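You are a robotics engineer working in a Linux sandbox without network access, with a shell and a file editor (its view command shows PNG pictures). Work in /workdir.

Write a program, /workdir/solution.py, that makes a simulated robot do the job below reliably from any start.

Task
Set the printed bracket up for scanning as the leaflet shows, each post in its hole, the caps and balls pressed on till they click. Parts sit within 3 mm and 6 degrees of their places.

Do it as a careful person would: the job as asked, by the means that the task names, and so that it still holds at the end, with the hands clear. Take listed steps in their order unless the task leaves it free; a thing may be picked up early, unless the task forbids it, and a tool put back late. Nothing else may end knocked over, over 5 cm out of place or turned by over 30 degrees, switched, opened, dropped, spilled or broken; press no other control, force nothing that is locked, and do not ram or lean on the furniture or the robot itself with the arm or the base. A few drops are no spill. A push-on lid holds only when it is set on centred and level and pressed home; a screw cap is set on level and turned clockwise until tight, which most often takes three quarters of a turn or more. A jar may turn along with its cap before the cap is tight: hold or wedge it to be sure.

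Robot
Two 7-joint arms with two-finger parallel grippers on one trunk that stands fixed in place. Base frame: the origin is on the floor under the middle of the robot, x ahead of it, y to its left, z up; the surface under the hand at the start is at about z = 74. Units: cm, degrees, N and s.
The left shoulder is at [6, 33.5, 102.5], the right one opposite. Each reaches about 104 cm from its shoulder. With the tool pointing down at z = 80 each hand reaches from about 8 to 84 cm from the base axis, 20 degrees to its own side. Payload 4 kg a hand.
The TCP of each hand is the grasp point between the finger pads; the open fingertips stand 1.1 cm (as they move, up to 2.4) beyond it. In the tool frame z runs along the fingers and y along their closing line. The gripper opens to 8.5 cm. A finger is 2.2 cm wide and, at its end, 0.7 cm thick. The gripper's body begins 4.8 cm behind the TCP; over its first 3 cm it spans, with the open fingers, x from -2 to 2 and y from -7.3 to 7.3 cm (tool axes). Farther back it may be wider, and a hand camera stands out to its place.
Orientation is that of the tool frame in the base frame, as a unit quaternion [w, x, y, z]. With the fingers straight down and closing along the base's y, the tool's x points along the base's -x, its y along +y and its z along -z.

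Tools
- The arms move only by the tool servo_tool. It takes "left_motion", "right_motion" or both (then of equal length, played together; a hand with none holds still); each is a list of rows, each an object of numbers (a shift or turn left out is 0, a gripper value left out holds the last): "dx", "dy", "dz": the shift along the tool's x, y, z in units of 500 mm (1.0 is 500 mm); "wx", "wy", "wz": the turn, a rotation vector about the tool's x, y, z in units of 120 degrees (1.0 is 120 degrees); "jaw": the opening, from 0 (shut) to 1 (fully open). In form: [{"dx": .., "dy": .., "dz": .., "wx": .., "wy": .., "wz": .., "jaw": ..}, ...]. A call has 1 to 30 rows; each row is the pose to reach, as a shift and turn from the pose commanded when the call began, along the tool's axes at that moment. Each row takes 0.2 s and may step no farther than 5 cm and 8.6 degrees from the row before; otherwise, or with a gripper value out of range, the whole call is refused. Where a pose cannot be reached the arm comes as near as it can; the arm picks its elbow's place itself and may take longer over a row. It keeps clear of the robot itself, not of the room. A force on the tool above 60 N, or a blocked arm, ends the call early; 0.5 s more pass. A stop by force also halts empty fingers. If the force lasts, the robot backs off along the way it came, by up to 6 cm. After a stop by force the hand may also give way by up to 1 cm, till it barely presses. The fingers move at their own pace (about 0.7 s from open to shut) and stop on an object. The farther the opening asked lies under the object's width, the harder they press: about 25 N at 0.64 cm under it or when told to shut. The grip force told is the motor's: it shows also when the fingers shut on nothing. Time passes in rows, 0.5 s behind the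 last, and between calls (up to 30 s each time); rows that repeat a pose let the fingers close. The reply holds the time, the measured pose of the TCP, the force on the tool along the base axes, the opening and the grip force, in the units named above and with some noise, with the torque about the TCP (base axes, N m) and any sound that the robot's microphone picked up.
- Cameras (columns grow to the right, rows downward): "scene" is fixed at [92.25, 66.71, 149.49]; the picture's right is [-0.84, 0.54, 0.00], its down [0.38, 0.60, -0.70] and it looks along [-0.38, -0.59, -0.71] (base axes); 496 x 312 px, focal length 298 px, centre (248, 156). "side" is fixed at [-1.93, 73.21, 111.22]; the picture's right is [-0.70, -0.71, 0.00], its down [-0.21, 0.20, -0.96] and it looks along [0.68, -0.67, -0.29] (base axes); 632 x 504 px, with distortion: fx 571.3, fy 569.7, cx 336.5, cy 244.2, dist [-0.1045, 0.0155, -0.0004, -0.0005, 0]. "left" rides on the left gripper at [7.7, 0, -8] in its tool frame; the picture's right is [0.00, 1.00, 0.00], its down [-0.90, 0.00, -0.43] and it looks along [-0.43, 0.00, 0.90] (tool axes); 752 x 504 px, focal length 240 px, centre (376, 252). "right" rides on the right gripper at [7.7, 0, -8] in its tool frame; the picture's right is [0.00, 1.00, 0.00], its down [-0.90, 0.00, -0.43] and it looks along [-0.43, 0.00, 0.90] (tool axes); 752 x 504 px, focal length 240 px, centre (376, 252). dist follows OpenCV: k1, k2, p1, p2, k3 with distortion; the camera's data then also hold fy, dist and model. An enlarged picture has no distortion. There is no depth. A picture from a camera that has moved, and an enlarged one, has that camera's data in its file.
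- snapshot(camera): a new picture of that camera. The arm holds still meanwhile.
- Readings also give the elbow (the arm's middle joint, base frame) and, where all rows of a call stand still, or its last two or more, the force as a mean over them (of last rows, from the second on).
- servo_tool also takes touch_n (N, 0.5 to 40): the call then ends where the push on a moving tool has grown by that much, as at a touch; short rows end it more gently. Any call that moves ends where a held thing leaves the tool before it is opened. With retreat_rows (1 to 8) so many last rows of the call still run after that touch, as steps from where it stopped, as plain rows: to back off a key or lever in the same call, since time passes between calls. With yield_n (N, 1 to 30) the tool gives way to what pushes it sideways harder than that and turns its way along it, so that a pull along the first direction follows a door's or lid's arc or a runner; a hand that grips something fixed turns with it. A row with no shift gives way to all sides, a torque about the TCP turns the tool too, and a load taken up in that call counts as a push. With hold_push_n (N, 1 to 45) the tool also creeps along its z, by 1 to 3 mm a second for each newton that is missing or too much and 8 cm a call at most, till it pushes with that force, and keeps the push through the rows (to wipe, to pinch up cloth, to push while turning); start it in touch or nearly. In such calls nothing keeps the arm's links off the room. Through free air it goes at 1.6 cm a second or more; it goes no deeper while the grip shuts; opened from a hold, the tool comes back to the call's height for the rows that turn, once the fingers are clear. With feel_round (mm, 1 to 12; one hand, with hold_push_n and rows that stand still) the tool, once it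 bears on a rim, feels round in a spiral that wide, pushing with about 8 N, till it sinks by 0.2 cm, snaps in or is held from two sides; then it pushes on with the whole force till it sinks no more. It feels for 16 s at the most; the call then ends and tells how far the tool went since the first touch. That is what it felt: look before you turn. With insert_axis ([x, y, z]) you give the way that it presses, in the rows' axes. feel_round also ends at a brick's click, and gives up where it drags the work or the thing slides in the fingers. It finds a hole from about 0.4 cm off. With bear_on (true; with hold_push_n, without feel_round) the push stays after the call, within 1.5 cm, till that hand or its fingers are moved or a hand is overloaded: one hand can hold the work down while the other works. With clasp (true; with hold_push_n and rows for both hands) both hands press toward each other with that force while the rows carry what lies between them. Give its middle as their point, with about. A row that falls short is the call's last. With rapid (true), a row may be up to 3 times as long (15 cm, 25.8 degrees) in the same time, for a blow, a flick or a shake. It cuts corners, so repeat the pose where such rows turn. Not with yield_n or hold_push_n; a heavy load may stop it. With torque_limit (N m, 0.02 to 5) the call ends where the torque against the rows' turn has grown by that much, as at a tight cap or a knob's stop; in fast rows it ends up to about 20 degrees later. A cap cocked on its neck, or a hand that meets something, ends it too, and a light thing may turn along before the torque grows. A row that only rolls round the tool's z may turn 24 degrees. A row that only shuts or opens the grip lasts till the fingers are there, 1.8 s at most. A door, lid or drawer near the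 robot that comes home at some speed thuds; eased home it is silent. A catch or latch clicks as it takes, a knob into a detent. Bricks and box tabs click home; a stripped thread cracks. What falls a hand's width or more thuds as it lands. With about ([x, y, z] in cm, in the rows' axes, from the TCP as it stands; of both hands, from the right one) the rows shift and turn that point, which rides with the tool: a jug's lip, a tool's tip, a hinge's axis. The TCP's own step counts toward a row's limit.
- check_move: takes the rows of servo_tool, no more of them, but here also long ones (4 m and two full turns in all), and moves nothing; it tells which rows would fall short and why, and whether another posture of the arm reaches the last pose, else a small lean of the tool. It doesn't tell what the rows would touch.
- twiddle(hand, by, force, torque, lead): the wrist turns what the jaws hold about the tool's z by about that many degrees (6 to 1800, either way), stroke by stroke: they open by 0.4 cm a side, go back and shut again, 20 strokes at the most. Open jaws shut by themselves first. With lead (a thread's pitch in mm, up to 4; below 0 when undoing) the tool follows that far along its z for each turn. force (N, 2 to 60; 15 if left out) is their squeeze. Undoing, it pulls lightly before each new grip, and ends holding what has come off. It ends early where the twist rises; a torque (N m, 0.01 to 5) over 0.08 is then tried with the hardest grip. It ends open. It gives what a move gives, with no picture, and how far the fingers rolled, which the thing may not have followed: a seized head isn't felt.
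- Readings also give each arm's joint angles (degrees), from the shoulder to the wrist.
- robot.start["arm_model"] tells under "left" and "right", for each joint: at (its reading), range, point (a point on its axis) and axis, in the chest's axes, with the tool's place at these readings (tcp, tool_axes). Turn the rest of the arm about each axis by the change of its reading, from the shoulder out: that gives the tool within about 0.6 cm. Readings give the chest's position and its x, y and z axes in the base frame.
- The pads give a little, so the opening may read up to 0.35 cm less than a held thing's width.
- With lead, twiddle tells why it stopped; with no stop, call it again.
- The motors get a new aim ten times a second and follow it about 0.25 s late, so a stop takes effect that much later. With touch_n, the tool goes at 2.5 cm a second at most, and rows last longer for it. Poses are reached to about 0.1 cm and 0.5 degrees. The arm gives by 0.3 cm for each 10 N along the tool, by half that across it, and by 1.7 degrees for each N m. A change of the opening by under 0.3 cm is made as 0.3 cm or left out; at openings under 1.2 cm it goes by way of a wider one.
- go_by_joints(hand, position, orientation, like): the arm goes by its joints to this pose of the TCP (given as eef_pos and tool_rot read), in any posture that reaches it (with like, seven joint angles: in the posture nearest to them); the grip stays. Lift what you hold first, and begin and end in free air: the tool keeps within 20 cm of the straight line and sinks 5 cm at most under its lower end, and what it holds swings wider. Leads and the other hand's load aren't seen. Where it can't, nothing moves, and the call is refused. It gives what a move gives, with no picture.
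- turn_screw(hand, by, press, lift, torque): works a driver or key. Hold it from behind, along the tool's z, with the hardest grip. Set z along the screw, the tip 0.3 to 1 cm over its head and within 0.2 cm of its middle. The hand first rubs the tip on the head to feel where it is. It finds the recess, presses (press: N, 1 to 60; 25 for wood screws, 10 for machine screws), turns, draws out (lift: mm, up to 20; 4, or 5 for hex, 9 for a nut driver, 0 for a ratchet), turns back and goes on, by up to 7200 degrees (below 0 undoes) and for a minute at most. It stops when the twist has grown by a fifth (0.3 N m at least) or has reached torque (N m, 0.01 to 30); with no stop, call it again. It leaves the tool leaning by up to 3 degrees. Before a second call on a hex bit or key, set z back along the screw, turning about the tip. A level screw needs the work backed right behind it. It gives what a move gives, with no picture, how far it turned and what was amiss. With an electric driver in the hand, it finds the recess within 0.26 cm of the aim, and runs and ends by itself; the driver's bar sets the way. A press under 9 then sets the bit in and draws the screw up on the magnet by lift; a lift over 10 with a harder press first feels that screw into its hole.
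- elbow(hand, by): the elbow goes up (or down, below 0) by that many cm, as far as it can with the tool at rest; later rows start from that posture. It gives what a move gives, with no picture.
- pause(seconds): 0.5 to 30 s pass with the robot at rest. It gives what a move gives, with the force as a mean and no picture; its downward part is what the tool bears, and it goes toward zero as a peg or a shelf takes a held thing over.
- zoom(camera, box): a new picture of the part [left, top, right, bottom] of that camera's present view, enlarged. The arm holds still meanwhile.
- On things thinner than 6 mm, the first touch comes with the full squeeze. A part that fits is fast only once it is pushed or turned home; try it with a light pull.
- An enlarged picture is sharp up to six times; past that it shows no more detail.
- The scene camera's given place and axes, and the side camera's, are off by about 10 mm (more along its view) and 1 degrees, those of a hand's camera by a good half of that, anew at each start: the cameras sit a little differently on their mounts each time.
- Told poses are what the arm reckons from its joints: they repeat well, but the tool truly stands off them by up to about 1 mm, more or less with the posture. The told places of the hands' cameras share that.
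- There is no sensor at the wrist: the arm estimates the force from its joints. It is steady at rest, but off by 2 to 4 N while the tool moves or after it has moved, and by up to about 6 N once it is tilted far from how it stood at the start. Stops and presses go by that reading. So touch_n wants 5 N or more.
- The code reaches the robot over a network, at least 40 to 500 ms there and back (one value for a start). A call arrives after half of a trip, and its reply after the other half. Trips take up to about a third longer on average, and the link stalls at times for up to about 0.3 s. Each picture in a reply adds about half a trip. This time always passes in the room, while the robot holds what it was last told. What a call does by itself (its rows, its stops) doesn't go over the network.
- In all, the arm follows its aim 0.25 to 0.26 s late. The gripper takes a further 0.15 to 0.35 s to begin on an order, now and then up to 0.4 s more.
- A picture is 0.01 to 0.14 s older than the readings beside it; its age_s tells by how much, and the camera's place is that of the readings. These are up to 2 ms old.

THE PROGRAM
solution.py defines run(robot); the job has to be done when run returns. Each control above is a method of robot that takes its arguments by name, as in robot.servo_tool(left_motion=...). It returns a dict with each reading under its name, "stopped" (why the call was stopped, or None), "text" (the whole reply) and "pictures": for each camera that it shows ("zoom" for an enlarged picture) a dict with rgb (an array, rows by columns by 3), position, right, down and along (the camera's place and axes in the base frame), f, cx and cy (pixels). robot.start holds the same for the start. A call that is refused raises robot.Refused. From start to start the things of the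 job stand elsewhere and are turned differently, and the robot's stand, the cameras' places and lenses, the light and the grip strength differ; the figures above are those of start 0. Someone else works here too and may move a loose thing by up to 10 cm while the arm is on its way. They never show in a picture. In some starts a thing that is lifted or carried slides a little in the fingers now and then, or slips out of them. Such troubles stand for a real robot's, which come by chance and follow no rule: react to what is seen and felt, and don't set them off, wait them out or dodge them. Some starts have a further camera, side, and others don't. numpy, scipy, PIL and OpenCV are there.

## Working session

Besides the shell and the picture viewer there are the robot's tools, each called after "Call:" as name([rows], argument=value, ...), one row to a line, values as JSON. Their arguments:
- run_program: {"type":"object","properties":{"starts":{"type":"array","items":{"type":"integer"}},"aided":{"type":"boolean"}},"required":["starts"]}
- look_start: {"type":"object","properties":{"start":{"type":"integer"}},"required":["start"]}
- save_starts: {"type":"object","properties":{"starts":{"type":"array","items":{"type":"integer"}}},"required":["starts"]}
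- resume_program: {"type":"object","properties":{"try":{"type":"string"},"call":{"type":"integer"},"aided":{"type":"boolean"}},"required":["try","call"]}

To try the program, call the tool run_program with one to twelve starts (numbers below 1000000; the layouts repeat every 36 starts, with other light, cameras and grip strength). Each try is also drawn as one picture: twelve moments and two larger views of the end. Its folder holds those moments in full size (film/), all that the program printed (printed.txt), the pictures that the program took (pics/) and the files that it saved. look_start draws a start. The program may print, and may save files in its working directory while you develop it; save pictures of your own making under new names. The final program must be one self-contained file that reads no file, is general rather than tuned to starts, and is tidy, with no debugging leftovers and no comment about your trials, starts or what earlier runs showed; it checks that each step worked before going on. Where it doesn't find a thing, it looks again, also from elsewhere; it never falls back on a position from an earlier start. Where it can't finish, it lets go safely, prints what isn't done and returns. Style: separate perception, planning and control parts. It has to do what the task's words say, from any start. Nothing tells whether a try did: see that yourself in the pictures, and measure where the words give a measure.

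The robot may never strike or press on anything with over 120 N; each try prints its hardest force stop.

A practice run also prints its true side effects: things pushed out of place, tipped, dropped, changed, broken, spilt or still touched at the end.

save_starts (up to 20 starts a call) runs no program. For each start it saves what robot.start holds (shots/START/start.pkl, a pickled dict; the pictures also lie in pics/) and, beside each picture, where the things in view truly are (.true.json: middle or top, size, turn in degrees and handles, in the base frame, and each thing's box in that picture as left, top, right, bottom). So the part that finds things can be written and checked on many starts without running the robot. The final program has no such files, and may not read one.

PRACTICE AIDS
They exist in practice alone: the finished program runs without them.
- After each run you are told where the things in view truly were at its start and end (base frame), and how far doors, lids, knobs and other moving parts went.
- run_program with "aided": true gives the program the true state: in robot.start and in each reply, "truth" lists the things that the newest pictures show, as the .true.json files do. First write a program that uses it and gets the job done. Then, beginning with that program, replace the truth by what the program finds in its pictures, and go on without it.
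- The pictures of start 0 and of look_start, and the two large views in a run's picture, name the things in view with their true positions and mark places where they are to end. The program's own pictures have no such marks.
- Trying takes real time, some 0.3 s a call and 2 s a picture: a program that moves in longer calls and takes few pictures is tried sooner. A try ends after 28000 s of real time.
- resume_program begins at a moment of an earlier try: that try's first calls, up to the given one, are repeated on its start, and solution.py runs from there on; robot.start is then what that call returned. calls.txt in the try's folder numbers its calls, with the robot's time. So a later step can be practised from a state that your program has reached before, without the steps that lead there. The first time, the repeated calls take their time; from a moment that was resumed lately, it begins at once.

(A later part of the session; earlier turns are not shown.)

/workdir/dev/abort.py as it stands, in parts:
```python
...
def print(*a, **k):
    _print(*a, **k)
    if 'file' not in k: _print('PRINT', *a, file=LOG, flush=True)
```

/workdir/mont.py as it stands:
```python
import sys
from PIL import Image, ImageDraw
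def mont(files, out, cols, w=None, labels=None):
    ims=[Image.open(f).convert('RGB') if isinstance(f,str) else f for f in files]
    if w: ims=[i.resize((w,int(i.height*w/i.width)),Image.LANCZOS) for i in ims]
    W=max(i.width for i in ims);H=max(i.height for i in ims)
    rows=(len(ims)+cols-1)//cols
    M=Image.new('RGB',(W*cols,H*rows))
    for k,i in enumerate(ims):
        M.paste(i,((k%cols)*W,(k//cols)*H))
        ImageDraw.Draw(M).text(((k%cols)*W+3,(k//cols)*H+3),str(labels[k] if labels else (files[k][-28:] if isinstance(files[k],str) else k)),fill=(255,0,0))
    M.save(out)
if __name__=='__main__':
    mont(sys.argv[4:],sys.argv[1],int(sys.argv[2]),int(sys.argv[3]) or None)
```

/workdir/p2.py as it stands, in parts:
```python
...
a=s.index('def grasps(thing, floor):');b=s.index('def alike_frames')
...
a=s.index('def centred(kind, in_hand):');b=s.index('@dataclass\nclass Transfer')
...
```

Call:
run_program(starts=[129,130,131,132,133,134])

```text
start 129: the program ran to its end; ended at 670 s after 353 calls; force stops 0; side effects: none; picture: runs/033_start129/film.png
truly, at the start (base frame, cm): hole plate middle [62.6, -1.1, 75.0], turned -88.0 degrees; rest post middle [49.1, 11.0, 76.1], turned 124.0 degrees; rest post middle [45.7, 34.6, 76.1], turned 60.0 degrees; rest post middle [69.5, 33.1, 76.1], turned 4.0 degrees; clamp post middle [65.4, 36.2, 76.9], turned -23.0 degrees; clamp post middle [76.6, -0.6, 76.9], turned -8.0 degrees; printed bracket middle [71.8, 23.1, 75.7], turned -71.0 degrees; clamp strap middle [43.7, -3.9, 74.5], turned -135.0 degrees; long stem middle [44.8, -19.4, 79.2], turned -73.0 degrees; long stem middle [47.5, -28.2, 79.2], turned -73.0 degrees; short stem middle [59.5, -21.2, 76.5], turned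 -178.0 degrees; target drum middle [63.3, -33.3, 75.9], turned 23.0 degrees; clamp cap middle [85.1, 33.0, 74.8], turned 78.0 degrees; clamp cap middle [38.1, 15.0, 74.8], turned -114.0 degrees; reference ball middle [75.7, 10.2, 75.3], turned -154.0 degrees; reference ball middle [76.7, -26.8, 75.3], turned -178.0 degrees
truly, at the end (base frame, cm): hole plate middle [62.6, -1.1, 75.0], turned -88.0 degrees; rest post middle [60.7, -5.4, 76.9], turned 96.0 degrees; rest post middle [68.9, -0.9, 76.9], turned -73.0 degrees; rest post middle [60.4, 3.0, 76.9], turned -9.0 degrees; clamp post middle [64.6, 3.1, 77.7], turned -54.0 degrees; clamp post middle [64.9, -5.3, 77.7], turned -6.0 degrees; printed bracket middle [64.6, -1.1, 79.5], turned -88.0 degrees; clamp strap middle [64.8, -1.1, 79.1], turned -88.0 degrees; long stem middle [68.6, 7.5, 79.4], turned -176.0 degrees; long stem middle [60.8, -9.6, 79.4], turned -72.0 degrees; short stem middle [56.2, 2.9, 77.3], turned -116.0 degrees; target drum middle [69.2, -9.3, 76.7], turned 70.0 degrees; clamp cap middle [64.9, -5.3, 80.4], turned 35.0 degrees; clamp cap middle [64.6, 3.1, 80.4], turned -160.0 degrees; reference ball middle [60.8, -9.6, 85.0], turned -148.0 degrees; reference ball middle [68.6, 7.5, 85.0], turned 161.0 degrees
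16 of 16 parts are on their seats.

start 130: the program ran to its end; ended at 611 s after 324 calls; force stops 0; side effects: none; picture: runs/033_start130/film.png
truly, at the start (base frame, cm): hole plate middle [58.6, -7.5, 75.0], turned 173.0 degrees; rest post middle [47.1, 9.8, 76.1], turned 124.0 degrees; rest post middle [71.6, 30.8, 76.1], turned 14.0 degrees; rest post middle [74.9, -3.5, 76.1], turned 129.0 degrees; clamp post middle [67.2, 43.0, 76.9], turned 1.0 degrees; clamp post middle [68.2, 7.6, 76.9], turned -175.0 degrees; printed bracket middle [69.4, 19.3, 75.7], turned -75.0 degrees; clamp strap middle [70.0, -25.0, 74.5], turned 176.0 degrees; long stem middle [50.3, -28.3, 79.2], turned -97.0 degrees; long stem middle [49.3, -37.4, 79.2], turned -97.0 degrees; short stem middle [72.9, -33.9, 76.5], turned -96.0 degrees; target drum middle [63.4, -40.7, 75.9], turned 79.0 degrees; clamp cap middle [42.2, 19.6, 74.8], turned 176.0 degrees; clamp cap middle [50.6, 32.5, 74.8], turned 33.0 degrees; reference ball middle [51.8, -21.6, 75.3], turned 123.0 degrees; reference ball middle [35.1, -26.8, 75.3], turned 90.0 degrees
truly, at the end (base frame, cm): hole plate middle [58.6, -7.5, 75.0], turned 173.0 degrees; rest post middle [63.0, -5.9, 76.9], turned 87.0 degrees; rest post middle [54.7, -4.9, 76.9], turned -8.0 degrees; rest post middle [57.8, -13.7, 76.9], turned -177.0 degrees; clamp post middle [54.2, -9.0, 77.7], turned -52.0 degrees; clamp post middle [62.5, -10.1, 77.7], turned 171.0 degrees; printed bracket middle [58.3, -9.4, 79.5], turned 173.0 degrees; clamp strap middle [58.3, -9.6, 79.1], turned 172.0 degrees; long stem middle [50.5, -4.3, 79.4], turned -74.0 degrees; long stem middle [66.1, -14.8, 79.4], turned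 -74.0 degrees; short stem middle [63.6, -1.7, 77.3], turned -42.0 degrees; target drum middle [49.5, -12.7, 76.7], turned 116.0 degrees; clamp cap middle [54.2, -9.0, 80.4], turned 109.0 degrees; clamp cap middle [62.5, -10.1, 80.4], turned 71.0 degrees; reference ball middle [63.6, -1.7, 80.8], turned 158.0 degrees; reference ball middle [50.5, -4.3, 85.0], turned 158.0 degrees
16 of 16 parts are on their seats.

start 131: the program ran to its end; ended at 588 s after 324 calls; force stops 0; side effects: none; picture: runs/033_start131/film.png
truly, at the start (base frame, cm): hole plate middle [45.1, -0.7, 75.0], turned -45.0 degrees; rest post middle [79.5, 19.1, 76.1], turned -60.0 degrees; rest post middle [55.1, 35.2, 76.1], turned 14.0 degrees; rest post middle [55.8, 44.1, 76.1], turned 5.0 degrees; clamp post middle [67.3, 6.7, 76.9], turned -157.0 degrees; clamp post middle [63.3, -1.0, 76.9], turned -76.0 degrees; printed bracket middle [68.5, 23.9, 75.7], turned -80.0 degrees; clamp strap middle [73.8, -2.0, 74.5], turned -119.0 degrees; long stem middle [55.8, -22.3, 79.2], turned -88.0 degrees; long stem middle [56.1, -31.5, 79.2], turned -88.0 degrees; short stem middle [38.4, -19.4, 76.5], turned 63.0 degrees; target drum middle [70.0, -18.6, 75.9], turned 50.0 degrees; clamp cap middle [76.4, 38.0, 74.8], turned -20.0 degrees; clamp cap middle [65.1, 34.0, 74.8], turned -108.0 degrees; reference ball middle [78.4, 12.7, 75.3], turned 50.0 degrees; reference ball middle [74.3, -23.9, 75.3], turned 168.0 degrees
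truly, at the end (base frame, cm): hole plate middle [45.1, -0.7, 75.0], turned -45.0 degrees; rest post middle [49.6, 3.8, 76.9], turned -150.0 degrees; rest post middle [46.7, -5.1, 76.9], turned -32.0 degrees; rest post middle [40.7, 0.8, 76.9], turned -40.0 degrees; clamp post middle [43.7, 3.8, 77.7], turned -172.0 degrees; clamp post middle [49.6, -2.1, 77.7], turned -74.0 degrees; printed bracket middle [46.6, 0.8, 79.5], turned -45.0 degrees; clamp strap middle [46.7, 0.8, 79.1], turned -45.0 degrees; long stem middle [49.6, -8.1, 79.4], turned -73.0 degrees; long stem middle [43.7, 9.7, 79.4], turned -29.0 degrees; short stem middle [37.7, -2.1, 77.3], turned 63.0 degrees; target drum middle [55.5, -2.2, 76.7], turned 80.0 degrees; clamp cap middle [49.6, -2.1, 80.4], turned -20.0 degrees; clamp cap middle [43.7, 3.8, 80.4], turned -171.0 degrees; reference ball middle [37.7, -2.1, 80.8], turned 47.0 degrees; reference ball middle [43.7, 9.7, 85.0], turned -151.0 degrees
16 of 16 parts are on their seats.

start 132: the program ran to its end; ended at 607 s after 327 calls; force stops 0; side effects: none; picture: runs/033_start132/film.png
truly, at the start (base frame, cm): hole plate middle [66.5, -15.0, 75.0], turned -90.0 degrees; rest post middle [47.7, -4.0, 76.1], turned 11.0 degrees; rest post middle [87.5, 19.6, 76.1], turned 6.0 degrees; rest post middle [59.2, 30.7, 76.1], turned 106.0 degrees; clamp post middle [52.9, -14.3, 76.9], turned 87.0 degrees; clamp post middle [54.3, -24.3, 76.9], turned -88.0 degrees; printed bracket middle [74.6, 7.6, 75.7], turned 41.0 degrees; clamp strap middle [70.7, -45.0, 74.5], turned 16.0 degrees; long stem middle [48.1, -23.7, 79.2], turned -102.0 degrees; long stem middle [46.2, -32.7, 79.2], turned -102.0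 degrees; short stem middle [53.3, -4.2, 76.5], turned -32.0 degrees; target drum middle [90.1, -35.4, 75.9], turned 122.0 degrees; clamp cap middle [48.1, 8.8, 74.8], turned 34.0 degrees; clamp cap middle [68.2, 20.8, 74.8], turned -73.0 degrees; reference ball middle [46.8, -8.6, 75.3], turned 104.0 degrees; reference ball middle [69.7, -33.1, 75.3], turned 175.0 degrees
truly, at the end (base frame, cm): hole plate middle [66.5, -15.0, 75.0], turned -90.0 degrees; rest post middle [64.4, -10.7, 76.9], turned -4.0 degrees; rest post middle [72.8, -15.0, 76.9], turned -24.0 degrees; rest post middle [64.4, -19.2, 76.9], turned 122.0 degrees; clamp post middle [68.6, -10.8, 77.7], turned 72.0 degrees; clamp post middle [68.6, -19.2, 77.7], turned -88.0 degrees; printed bracket middle [68.5, -15.0, 79.5], turned -90.0 degrees; clamp strap middle [68.6, -15.0, 79.1], turned 90.0 degrees; long stem middle [64.4, -23.4, 79.4], turned -132.0 degrees; long stem middle [72.8, -6.6, 79.4], turned -161.0 degrees; short stem middle [60.2, -10.8, 77.3], turned -3.0 degrees; target drum middle [72.8, -23.4, 76.7], turned -148.0 degrees; clamp cap middle [68.6, -10.8, 80.4], turned -10.0 degrees; clamp cap middle [68.6, -19.2, 80.4], turned -148.0 degrees; reference ball middle [60.2, -10.8, 80.8], turned -157.0 degrees; reference ball middle [72.8, -6.6, 85.0], turned 136.0 degrees
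16 of 16 parts are on their seats.

start 133: the program ran to its end; ended at 644 s after 332 calls; force stops 0; side effects: none; picture: runs/033_start133/film.png
truly, at the start (base frame, cm): hole plate middle [61.5, -10.2, 75.0], turned -88.0 degrees; rest post middle [37.3, 3.4, 76.1], turned 23.0 degrees; rest post middle [71.8, 8.5, 76.1], turned 83.0 degrees; rest post middle [64.9, 15.6, 76.1], turned -50.0 degrees; clamp post middle [37.9, 12.1, 76.9], turned 173.0 degrees; clamp post middle [58.5, 4.8, 76.9], turned -111.0 degrees; printed bracket middle [51.0, 34.4, 75.7], turned 107.0 degrees; clamp strap middle [35.1, -41.2, 74.5], turned -95.0 degrees; long stem middle [52.1, -29.3, 79.2], turned -92.0 degrees; long stem middle [51.8, -38.5, 79.2], turned -92.0 degrees; short stem middle [68.8, -41.7, 76.5], turned -40.0 degrees; target drum middle [41.1, -7.3, 75.9], turned -168.0 degrees; clamp cap middle [66.8, 7.8, 74.8], turned 113.0 degrees; clamp cap middle [80.2, 23.9, 74.8], turned -167.0 degrees; reference ball middle [79.6, -33.3, 75.3], turned 76.0 degrees; reference ball middle [64.1, -27.2, 75.3], turned 122.0 degrees
truly, at the end (base frame, cm): hole plate middle [61.5, -10.2, 75.0], turned -88.0 degrees; rest post middle [59.5, -14.5, 76.9], turned -36.0 degrees; rest post middle [67.8, -10.1, 76.9], turned 130.0 degrees; rest post middle [59.2, -6.1, 76.9], turned -63.0 degrees; clamp post middle [63.5, -6.0, 77.7], turned 115.0 degrees; clamp post middle [63.7, -14.4, 77.7], turned -139.0 degrees; printed bracket middle [63.4, -10.2, 79.5], turned -88.0 degrees; clamp strap middle [63.6, -10.2, 79.1], turned -89.0 degrees; long stem middle [67.5, -1.6, 79.4], turned -75.0 degrees; long stem middle [59.6, -18.7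, 79.4], turned -60.0 degrees; short stem middle [55.1, -6.2, 77.3], turned -7.0 degrees; target drum middle [68.1, -18.5, 76.7], turned 164.0 degrees; clamp cap middle [63.5, -6.0, 80.4], turned 100.0 degrees; clamp cap middle [63.7, -14.4, 80.4], turned 164.0 degrees; reference ball middle [67.5, -1.6, 85.0], turned 79.0 degrees; reference ball middle [59.6, -18.7, 85.0], turned 110.0 degrees
Setback: the ball is not in the fingers.
16 of 16 parts are on their seats.

start 134: the program ran to its end; ended at 728 s after 348 calls; force stops 0; side effects: none; picture: runs/033_start134/film.png
truly, at the start (base frame, cm): hole plate middle [70.3, 8.2, 75.0], turned -96.0 degrees; rest post middle [74.1, 24.4, 76.1], turned 53.0 degrees; rest post middle [48.0, 7.0, 76.1], turned -127.0 degrees; rest post middle [57.9, 50.5, 76.1], turned 125.0 degrees; clamp post middle [56.4, 13.0, 76.9], turned -108.0 degrees; clamp post middle [67.5, 43.0, 76.9], turned 162.0 degrees; printed bracket middle [78.6, 43.0, 75.7], turned -54.0 degrees; clamp strap middle [45.7, -33.8, 74.5], turned 92.0 degrees; long stem middle [58.3, -18.5, 79.2], turned -92.0 degrees; long stem middle [57.9, -27.7, 79.2], turned -92.0 degrees; short stem middle [71.5, -24.8, 76.5], turned 101.0 degrees; target drum middle [52.1, -11.8, 75.9], turned 79.0 degrees; clamp cap middle [84.5, 31.2, 74.8], turned 31.0 degrees; clamp cap middle [69.1, 23.5, 74.8], turned -179.0 degrees; reference ball middle [69.0, -34.1, 75.3], turned 115.0 degrees; reference ball middle [76.8, -28.2, 75.3], turned 139.0 degrees
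truly, at the end (base frame, cm): hole plate middle [70.3, 8.2, 75.0], turned -96.0 degrees; rest post middle [67.8, 4.2, 76.9], turned 32.0 degrees; rest post middle [76.6, 7.6, 76.9], turned -28.0 degrees; rest post middle [68.6, 12.6, 76.9], turned 104.0 degrees; clamp post middle [72.0, 3.8, 77.7], turned -53.0 degrees; clamp post middle [72.8, 12.2, 77.7], turned 121.0 degrees; printed bracket middle [72.3, 8.0, 79.5], turned -96.0 degrees; clamp strap middle [72.4, 8.0, 79.1], turned 84.0 degrees; long stem middle [67.4, 0.0, 79.4], turned -68.0 degrees; long stem middle [77.4, 16.0, 79.4], turned -53.0 degrees; short stem middle [64.4, 13.0, 77.3], turned 65.0 degrees; target drum middle [75.7, -0.8, 76.7], turned -152.0 degrees; clamp cap middle [72.0, 3.8, 80.4], turned 11.0 degrees; clamp cap middle [72.8, 12.2, 80.4], turned -130.0 degrees; reference ball middle [64.4, 13.0, 80.8], turned 162.0 degrees; reference ball middle [77.4, 16.0, 85.0], turned 159.0 degrees
16 of 16 parts are on their seats.
```

```bash
cd /workdir && ls runs/033_start129 runs/033_start129/film; ls runs/033_start129/pics | tail -5
cat > ends.py <<'E'
import sys,glob
from PIL import Image
from mont import mont
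ims=[];lab=[]
for d in sorted(glob.glob(f'runs/{sys.argv[1]}_start*')):
    ims.append(Image.open(sorted(glob.glob(d+'/pics/*zoom.png'))[-1]));lab.append(d.split('start')[1])
mont(ims,'v/a.png',3 if len(ims)<=6 else 4,450 if len(ims)<=6 else 360,labels=lab)
E
python ends.py 033
```

```text
runs/033_start129:
calls.txt
film
film.png
pics
printed.txt
solution.py

runs/033_start129/film:
00_0s.png
01_30s.png
02_66s.png
03_107s.png
04_142s.png
05_178s.png
06_226s.png
07_281s.png
08_351s.png
09_435s.png
10_548s.png
11_670s.png
391_zoom.png
394_right.json
394_right.png
395_zoom.json
395_zoom.png
```

View /workdir/v/a.png

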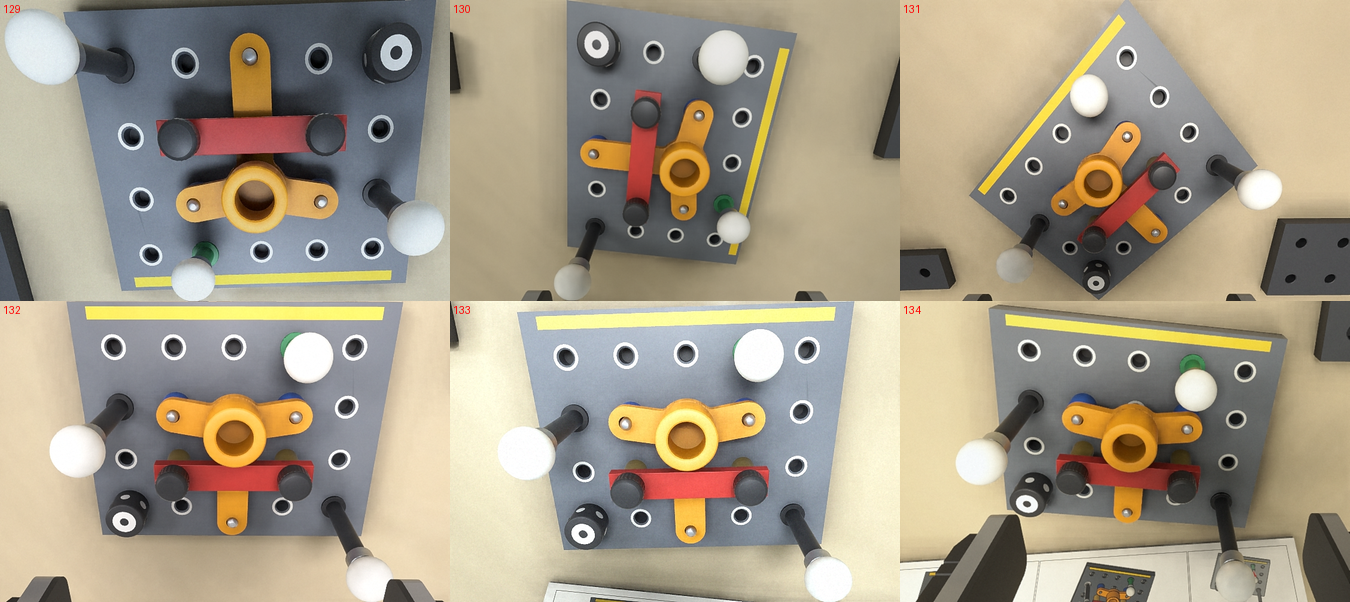

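Call:
run_program(starts=[135,136,137,138,139,140])

```text
start 135: the program ran to its end; ended at 717 s after 330 calls; force stops 0; side effects: none; picture: runs/034_start135/film.png
truly, at the start (base frame, cm): hole plate middle [61.5, 0.0, 75.0], turned -90.0 degrees; rest post middle [43.5, 7.0, 76.1], turned 84.0 degrees; rest post middle [45.2, 2.2, 76.1], turned -172.0 degrees; rest post middle [36.9, 24.7, 76.1], turned 51.0 degrees; clamp post middle [36.2, 6.9, 76.9], turned 113.0 degrees; clamp post middle [71.6, 19.1, 76.9], turned 157.0 degrees; printed bracket middle [73.6, 35.0, 75.7], turned -49.0 degrees; clamp strap middle [58.0, -17.6, 74.5], turned -28.0 degrees; long stem middle [55.6, -26.2, 79.2], turned -64.0 degrees; long stem middle [59.6, -34.5, 79.2], turned -64.0 degrees; short stem middle [69.2, -26.1, 76.5], turned -85.0 degrees; target drum middle [48.0, -6.2, 75.9], turned 99.0 degrees; clamp cap middle [76.1, 12.9, 74.8], turned -54.0 degrees; clamp cap middle [57.7, 39.0, 74.8], turned -33.0 degrees; reference ball middle [38.1, -29.1, 75.3], turned 114.0 degrees; reference ball middle [76.7, -5.0, 75.3], turned 149.0 degrees
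truly, at the end (base frame, cm): hole plate middle [61.5, 0.0, 75.0], turned -90.0 degrees; rest post middle [59.4, 4.3, 76.9], turned 40.0 degrees; rest post middle [59.4, -4.2, 76.9], turned 158.0 degrees; rest post middle [67.8, 0.0, 76.9], turned -71.0 degrees; clamp post middle [63.6, -4.2, 77.7], turned 69.0 degrees; clamp post middle [63.6, 4.2, 77.7], turned 127.0 degrees; printed bracket middle [63.5, 0.1, 79.5], turned -90.0 degrees; clamp strap middle [63.6, 0.0, 79.1], turned -90.0 degrees; long stem middle [59.4, -8.3, 79.4], turned -49.0 degrees; long stem middle [67.8, 8.4, 79.4], turned 41.0 degrees; short stem middle [55.2, 4.2, 77.3], turned -56.0 degrees; target drum middle [67.8, -8.4, 76.7], turned 84.0 degrees; clamp cap middle [63.6, -4.2, 80.4], turned -68.0 degrees; clamp cap middle [63.6, 4.2, 80.4], turned -63.0 degrees; reference ball middle [59.4, -8.3, 85.0], turned 137.0 degrees; reference ball middle [67.8, 8.4, 85.0], turned 60.0 degrees
16 of 16 parts are on their seats.

start 136: the program ran to its end; ended at 646 s after 323 calls; force stops 0; side effects: none; picture: runs/034_start136/film.png
truly, at the start (base frame, cm): hole plate middle [66.5, 0.0, 75.0], turned -90.0 degrees; rest post middle [50.9, 24.7, 76.1], turned 145.0 degrees; rest post middle [82.2, 40.7, 76.1], turned -152.0 degrees; rest post middle [51.6, 0.8, 76.1], turned -171.0 degrees; clamp post middle [46.0, -2.5, 76.9], turned -63.0 degrees; clamp post middle [44.4, 25.5, 76.9], turned -159.0 degrees; printed bracket middle [73.5, 21.3, 75.7], turned 24.0 degrees; clamp strap middle [85.0, -26.7, 74.5], turned -16.0 degrees; long stem middle [61.5, -20.3, 79.2], turned -118.0 degrees; long stem middle [57.2, -28.4, 79.2], turned -118.0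 degrees; short stem middle [78.8, -9.9, 76.5], turned 49.0 degrees; target drum middle [68.8, -31.3, 75.9], turned 67.0 degrees; clamp cap middle [72.6, 44.3, 74.8], turned -21.0 degrees; clamp cap middle [50.1, 15.8, 74.8], turned 7.0 degrees; reference ball middle [65.4, -43.9, 75.3], turned -111.0 degrees; reference ball middle [68.9, -21.9, 75.3], turned 22.0 degrees
truly, at the end (base frame, cm): hole plate middle [66.5, 0.0, 75.0], turned -90.0 degrees; rest post middle [64.4, -4.2, 76.9], turned 85.0 degrees; rest post middle [72.8, 0.1, 76.9], turned 178.0 degrees; rest post middle [64.4, 4.3, 76.9], turned -141.0 degrees; clamp post middle [68.6, 4.2, 77.7], turned -18.0 degrees; clamp post middle [68.6, -4.2, 77.7], turned 51.0 degrees; printed bracket middle [68.5, 0.0, 79.5], turned -90.0 degrees; clamp strap middle [68.6, 0.0, 79.1], turned 90.0 degrees; long stem middle [72.8, 8.5, 79.4], turned -42.0 degrees; long stem middle [64.4, -8.4, 79.4], turned -88.0 degrees; short stem middle [60.2, 4.2, 77.3], turned 34.0 degrees; target drum middle [72.8, -8.3, 76.7], turned 141.0 degrees; clamp cap middle [68.6, 4.2, 80.4], turned -67.0 degrees; clamp cap middle [68.6, -4.2, 80.4], turned -8.0 degrees; reference ball middle [60.2, 4.2, 80.8], turned -89.0 degrees; reference ball middle [72.8, 8.5, 85.0], turned 167.0 degrees
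16 of 16 parts are on their seats.

start 137: the program ran to its end; ended at 724 s after 363 calls; force stops 0; side effects: none; picture: runs/034_start137/film.png
truly, at the start (base frame, cm): hole plate middle [53.2, -8.6, 75.0], turned 84.0 degrees; rest post middle [86.2, 20.5, 76.1], turned 14.0 degrees; rest post middle [32.2, 10.1, 76.1], turned -166.0 degrees; rest post middle [71.2, 3.2, 76.1], turned 143.0 degrees; clamp post middle [66.0, 28.7, 76.9], turned -89.0 degrees; clamp post middle [54.7, 28.2, 74.9], turned -11.0 degrees; printed bracket middle [72.0, 15.7, 75.7], turned 38.0 degrees; clamp strap middle [70.5, -30.7, 74.5], turned 87.0 degrees; long stem middle [56.1, -26.2, 79.2], turned -58.0 degrees; long stem middle [60.9, -34.1, 79.2], turned -58.0 degrees; short stem middle [37.9, -21.6, 76.5], turned -11.0 degrees; target drum middle [47.7, -47.9, 75.9], turned -162.0 degrees; clamp cap middle [53.5, 31.9, 74.8], turned 29.0 degrees; clamp cap middle [41.8, 30.4, 74.8], turned -64.0 degrees; reference ball middle [72.1, -9.7, 75.3], turned 143.0 degrees; reference ball middle [34.1, -34.7, 75.3], turned 61.0 degrees
truly, at the end (base frame, cm): hole plate middle [53.2, -8.6, 75.0], turned 84.0 degrees; rest post middle [47.0, -7.9, 76.9], turned -78.0 degrees; rest post middle [54.8, -13.0, 76.9], turned 127.0 degrees; rest post middle [55.8, -4.7, 76.9], turned 137.0 degrees; clamp post middle [50.7, -12.6, 77.7], turned -155.0 degrees; clamp post middle [51.6, -4.2, 77.7], turned -96.0 degrees; printed bracket middle [51.2, -8.4, 79.5], turned 84.0 degrees; clamp strap middle [51.2, -8.4, 79.1], turned 84.0 degrees; long stem middle [46.1, -16.2, 79.4], turned -50.0 degrees; long stem middle [56.2, -0.5, 79.4], turned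 -35.0 degrees; short stem middle [59.0, -13.5, 77.3], turned -32.0 degrees; target drum middle [47.9, 0.4, 76.7], turned -97.0 degrees; clamp cap middle [50.7, -12.6, 80.4], turned -66.0 degrees; clamp cap middle [51.6, -4.2, 80.4], turned -130.0 degrees; reference ball middle [56.2, -0.5, 85.0], turned 163.0 degrees; reference ball middle [46.1, -16.2, 85.0], turned 87.0 degrees
16 of 16 parts are on their seats.

start 138: the program ran to its end; ended at 769 s after 386 calls; force stops 0; side effects: none; picture: runs/034_start138/film.png
truly, at the start (base frame, cm): hole plate middle [66.5, 0.0, 75.0], turned -90.0 degrees; rest post middle [52.9, 8.8, 76.1], turned 149.0 degrees; rest post middle [49.3, -9.3, 76.1], turned 162.0 degrees; rest post middle [70.5, 32.2, 76.1], turned -110.0 degrees; clamp post middle [72.4, 28.1, 76.9], turned -83.0 degrees; clamp post middle [44.0, 4.2, 76.9], turned -130.0 degrees; printed bracket middle [84.8, 34.1, 75.7], turned -71.0 degrees; clamp strap middle [73.1, -40.8, 74.5], turned 167.0 degrees; long stem middle [60.7, -18.3, 79.2], turned -95.0 degrees; long stem middle [59.9, -27.5, 79.2], turned -95.0 degrees; short stem middle [51.5, -25.3, 76.5], turned -128.0 degrees; target drum middle [67.6, -19.9, 75.9], turned -111.0 degrees; clamp cap middle [56.7, 41.0, 74.8], turned -84.0 degrees; clamp cap middle [67.1, 48.2, 74.8], turned 63.0 degrees; reference ball middle [81.5, 1.4, 75.3], turned 141.0 degrees; reference ball middle [51.1, 3.4, 75.3], turned -98.0 degrees
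truly, at the end (base frame, cm): hole plate middle [66.5, 0.0, 75.0], turned -90.0 degrees; rest post middle [64.4, 4.2, 76.9], turned 164.0 degrees; rest post middle [72.8, 0.1, 76.9], turned -133.0 degrees; rest post middle [64.4, -4.2, 76.9], turned -140.0 degrees; clamp post middle [68.6, 4.2, 77.7], turned -98.0 degrees; clamp post middle [68.6, -4.2, 77.7], turned -115.0 degrees; printed bracket middle [68.5, 0.1, 79.5], turned -90.0 degrees; clamp strap middle [68.6, 0.0, 79.1], turned -90.0 degrees; long stem middle [64.4, -8.3, 79.4], turned -94.0 degrees; long stem middle [72.8, 8.4, 79.4], turned -124.0 degrees; short stem middle [60.2, 4.2, 77.3], turned -38.0 degrees; target drum middle [72.8, -8.4, 76.7], turned -160.0 degrees; clamp cap middle [68.6, -4.2, 80.4], turned 155.0 degrees; clamp cap middle [68.6, 4.2, 80.4], turned 47.0 degrees; reference ball middle [64.4, -8.3, 85.0], turned 107.0 degrees; reference ball middle [60.2, 4.2, 80.8], turned -151.0 degrees
Setback: the strap is not in the fingers.
Setback: the ball did not go into its seat.
16 of 16 parts are on their seats.

start 139: the program ran to its end; ended at 775 s after 323 calls; force stops 0; side effects: none; picture: runs/034_start139/film.png
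truly, at the start (base frame, cm): hole plate middle [65.0, -3.9, 75.0], turned -97.0 degrees; rest post middle [79.0, 34.1, 76.1], turned 115.0 degrees; rest post middle [64.0, 36.3, 76.1], turned 35.0 degrees; rest post middle [40.4, -2.8, 76.1], turned -133.0 degrees; clamp post middle [41.4, 17.9, 76.9], turned -80.0 degrees; clamp post middle [54.7, 35.4, 76.9], turned 175.0 degrees; printed bracket middle [69.8, 23.3, 75.7], turned -61.0 degrees; clamp strap middle [43.7, -13.8, 74.5], turned -65.0 degrees; long stem middle [62.6, -31.2, 79.2], turned -109.0 degrees; long stem middle [59.6, -39.9, 79.2], turned -109.0 degrees; short stem middle [51.0, -23.6, 76.5], turned -177.0 degrees; target drum middle [47.7, -43.7, 75.9], turned 4.0 degrees; clamp cap middle [61.3, 41.3, 74.8], turned 103.0 degrees; clamp cap middle [36.0, 12.6, 74.8], turned 90.0 degrees; reference ball middle [45.8, 3.4, 75.3], turned -120.0 degrees; reference ball middle [77.8, -19.6, 75.3], turned -172.0 degrees
truly, at the end (base frame, cm): hole plate middle [65.0, -3.9, 75.0], turned -97.0 degrees; rest post middle [71.2, -4.7, 76.9], turned 108.0 degrees; rest post middle [63.4, 0.5, 76.9], turned -3.0 degrees; rest post middle [62.3, -7.8, 76.9], turned -110.0 degrees; clamp post middle [66.5, -8.3, 77.7], turned -177.0 degrees; clamp post middle [67.6, 0.0, 77.7], turned 137.0 degrees; printed bracket middle [66.9, -4.2, 79.5], turned -98.0 degrees; clamp strap middle [67.1, -4.2, 79.1], turned -97.0 degrees; long stem middle [72.3, 3.6, 79.4], turned -57.0 degrees; long stem middle [61.8, -12.0, 79.4], turned -72.0 degrees; short stem middle [59.3, 1.1, 77.3], turned -154.0 degrees; target drum middle [70.1, -13.0, 76.7], turned -4.0 degrees; clamp cap middle [67.6, 0.0, 80.4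], turned 36.0 degrees; clamp cap middle [66.5, -8.3, 80.4], turned 38.0 degrees; reference ball middle [59.3, 1.1, 80.8], turned -156.0 degrees; reference ball middle [72.3, 3.6, 85.0], turned 154.0 degrees
16 of 16 parts are on their seats.

start 140: the program ran to its end; ended at 734 s after 373 calls; force stops 0; side effects: none; picture: runs/034_start140/film.png
truly, at the start (base frame, cm): hole plate middle [57.6, 1.6, 75.0], turned -1.0 degrees; rest post middle [69.0, 29.4, 76.1], turned 164.0 degrees; rest post middle [36.2, 22.8, 76.1], turned 58.0 degrees; rest post middle [73.5, 29.7, 76.1], turned -141.0 degrees; clamp post middle [73.6, 8.0, 76.9], turned 61.0 degrees; clamp post middle [71.9, 44.7, 76.9], turned 20.0 degrees; printed bracket middle [68.8, 20.6, 75.7], turned 84.0 degrees; clamp strap middle [66.7, -40.2, 74.5], turned 79.0 degrees; long stem middle [52.5, -20.1, 79.2], turned -90.0 degrees; long stem middle [52.5, -29.3, 79.2], turned -90.0 degrees; short stem middle [38.4, -20.1, 76.5], turned 77.0 degrees; target drum middle [64.6, -19.2, 75.9], turned 30.0 degrees; clamp cap middle [38.0, 17.0, 74.8], turned 169.0 degrees; clamp cap middle [59.8, 39.3, 74.8], turned 63.0 degrees; reference ball middle [45.0, -14.5, 75.3], turned -161.0 degrees; reference ball middle [35.8, -28.8, 75.3], turned -44.0 degrees
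truly, at the end (base frame, cm): hole plate middle [57.6, 1.6, 75.0], turned -1.0 degrees; rest post middle [61.7, -0.6, 76.9], turned 133.0 degrees; rest post middle [57.6, 7.9, 76.9], turned 57.0 degrees; rest post middle [53.3, -0.5, 76.9], turned -171.0 degrees; clamp post middle [61.8, 3.7, 77.7], turned 46.0 degrees; clamp post middle [53.4, 3.7, 77.7], turned -56.0 degrees; printed bracket middle [57.6, 3.5, 79.5], turned -1.0 degrees; clamp strap middle [57.6, 3.7, 79.1], turned 180.0 degrees; long stem middle [65.9, -0.6, 79.4], turned -76.0 degrees; long stem middle [49.2, 8.0, 79.4], turned -60.0 degrees; short stem middle [53.3, -4.7, 77.3], turned 92.0 degrees; target drum middle [66.0, 7.8, 76.7], turned 44.0 degrees; clamp cap middle [61.8, 3.7, 80.4], turned 95.0 degrees; clamp cap middle [53.4, 3.7, 80.4], turned 48.0 degrees; reference ball middle [53.3, -4.7, 80.8], turned -135.0 degrees; reference ball middle [49.2, 8.0, 85.0], turned 114.0 degrees
Setback: the bracket is not between the fingers.
16 of 16 parts are on their seats.
```

```bash
cd /workdir && python ends.py 034; for s in 138 140; do echo == $s; grep -n -v -E "servo_tool|zoom|snapshot" runs/034_start$s/calls.txt | head; done; head -5 runs/034_start140/calls.txt | cut -c1-300
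```

```text
== 138
== 140
118:118 233.4 s go_by_joints
1 8.2 s servo_tool
2 11.0 s servo_tool
3 11.1 s snapshot
4 15.9 s servo_tool
5 16.0 s snapshot
```

View /workdir/v/a.png

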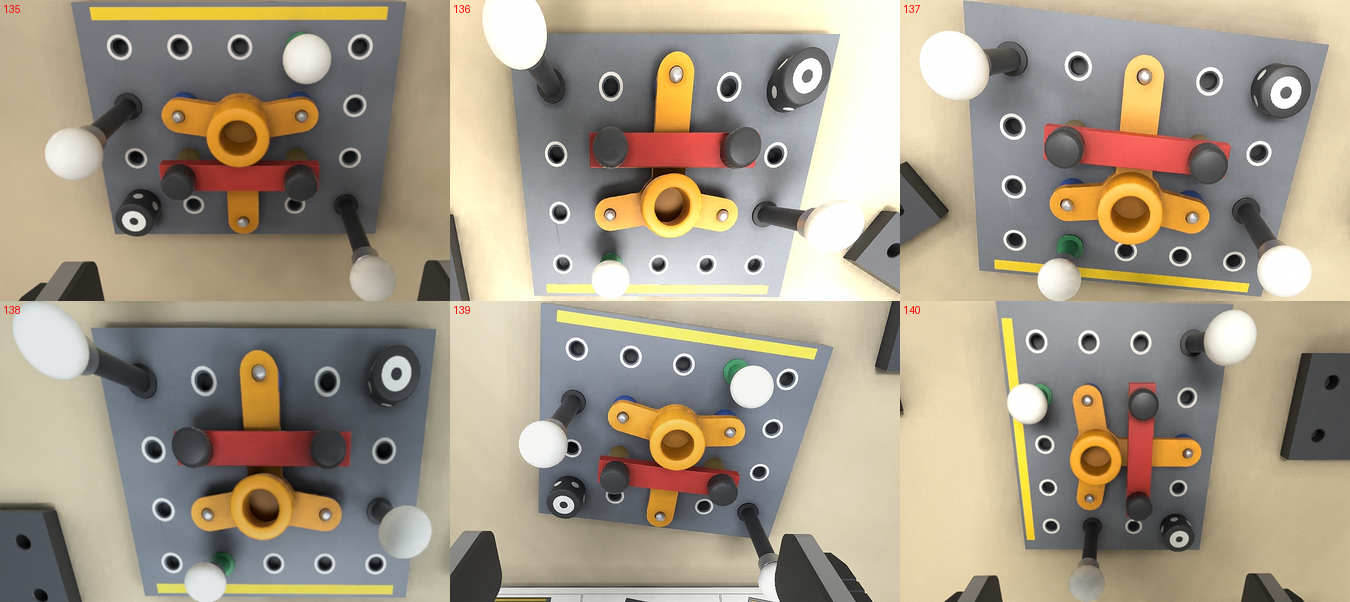

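```bash
cd /workdir && cat > sheet.py <<'E'
import sys,glob
from PIL import Image
from mont import mont
run,a,b=sys.argv[1],int(sys.argv[2]),int(sys.argv[3])
fs=[f for f in sorted(glob.glob(f'runs/{run}/pics/*.png')) if a<=int(f.split('/')[-1][:3])<=b and (len(sys.argv)<6 or 'zoom' in f)]
mont([Image.open(f) for f in fs],sys.argv[4],6,230,labels=[f.split('/')[-1][:-4] for f in fs])
print(len(fs))
E
python sheet.py 034_start140 135 185 v/a.png; python sheet.py 034_start138 305 440 v/b.png z; python sheet.py 033_start133 285 400 v/c.png z; python sheet.py 034_start138 145 215 v/d.png
```

```text
18
26
22
24
```

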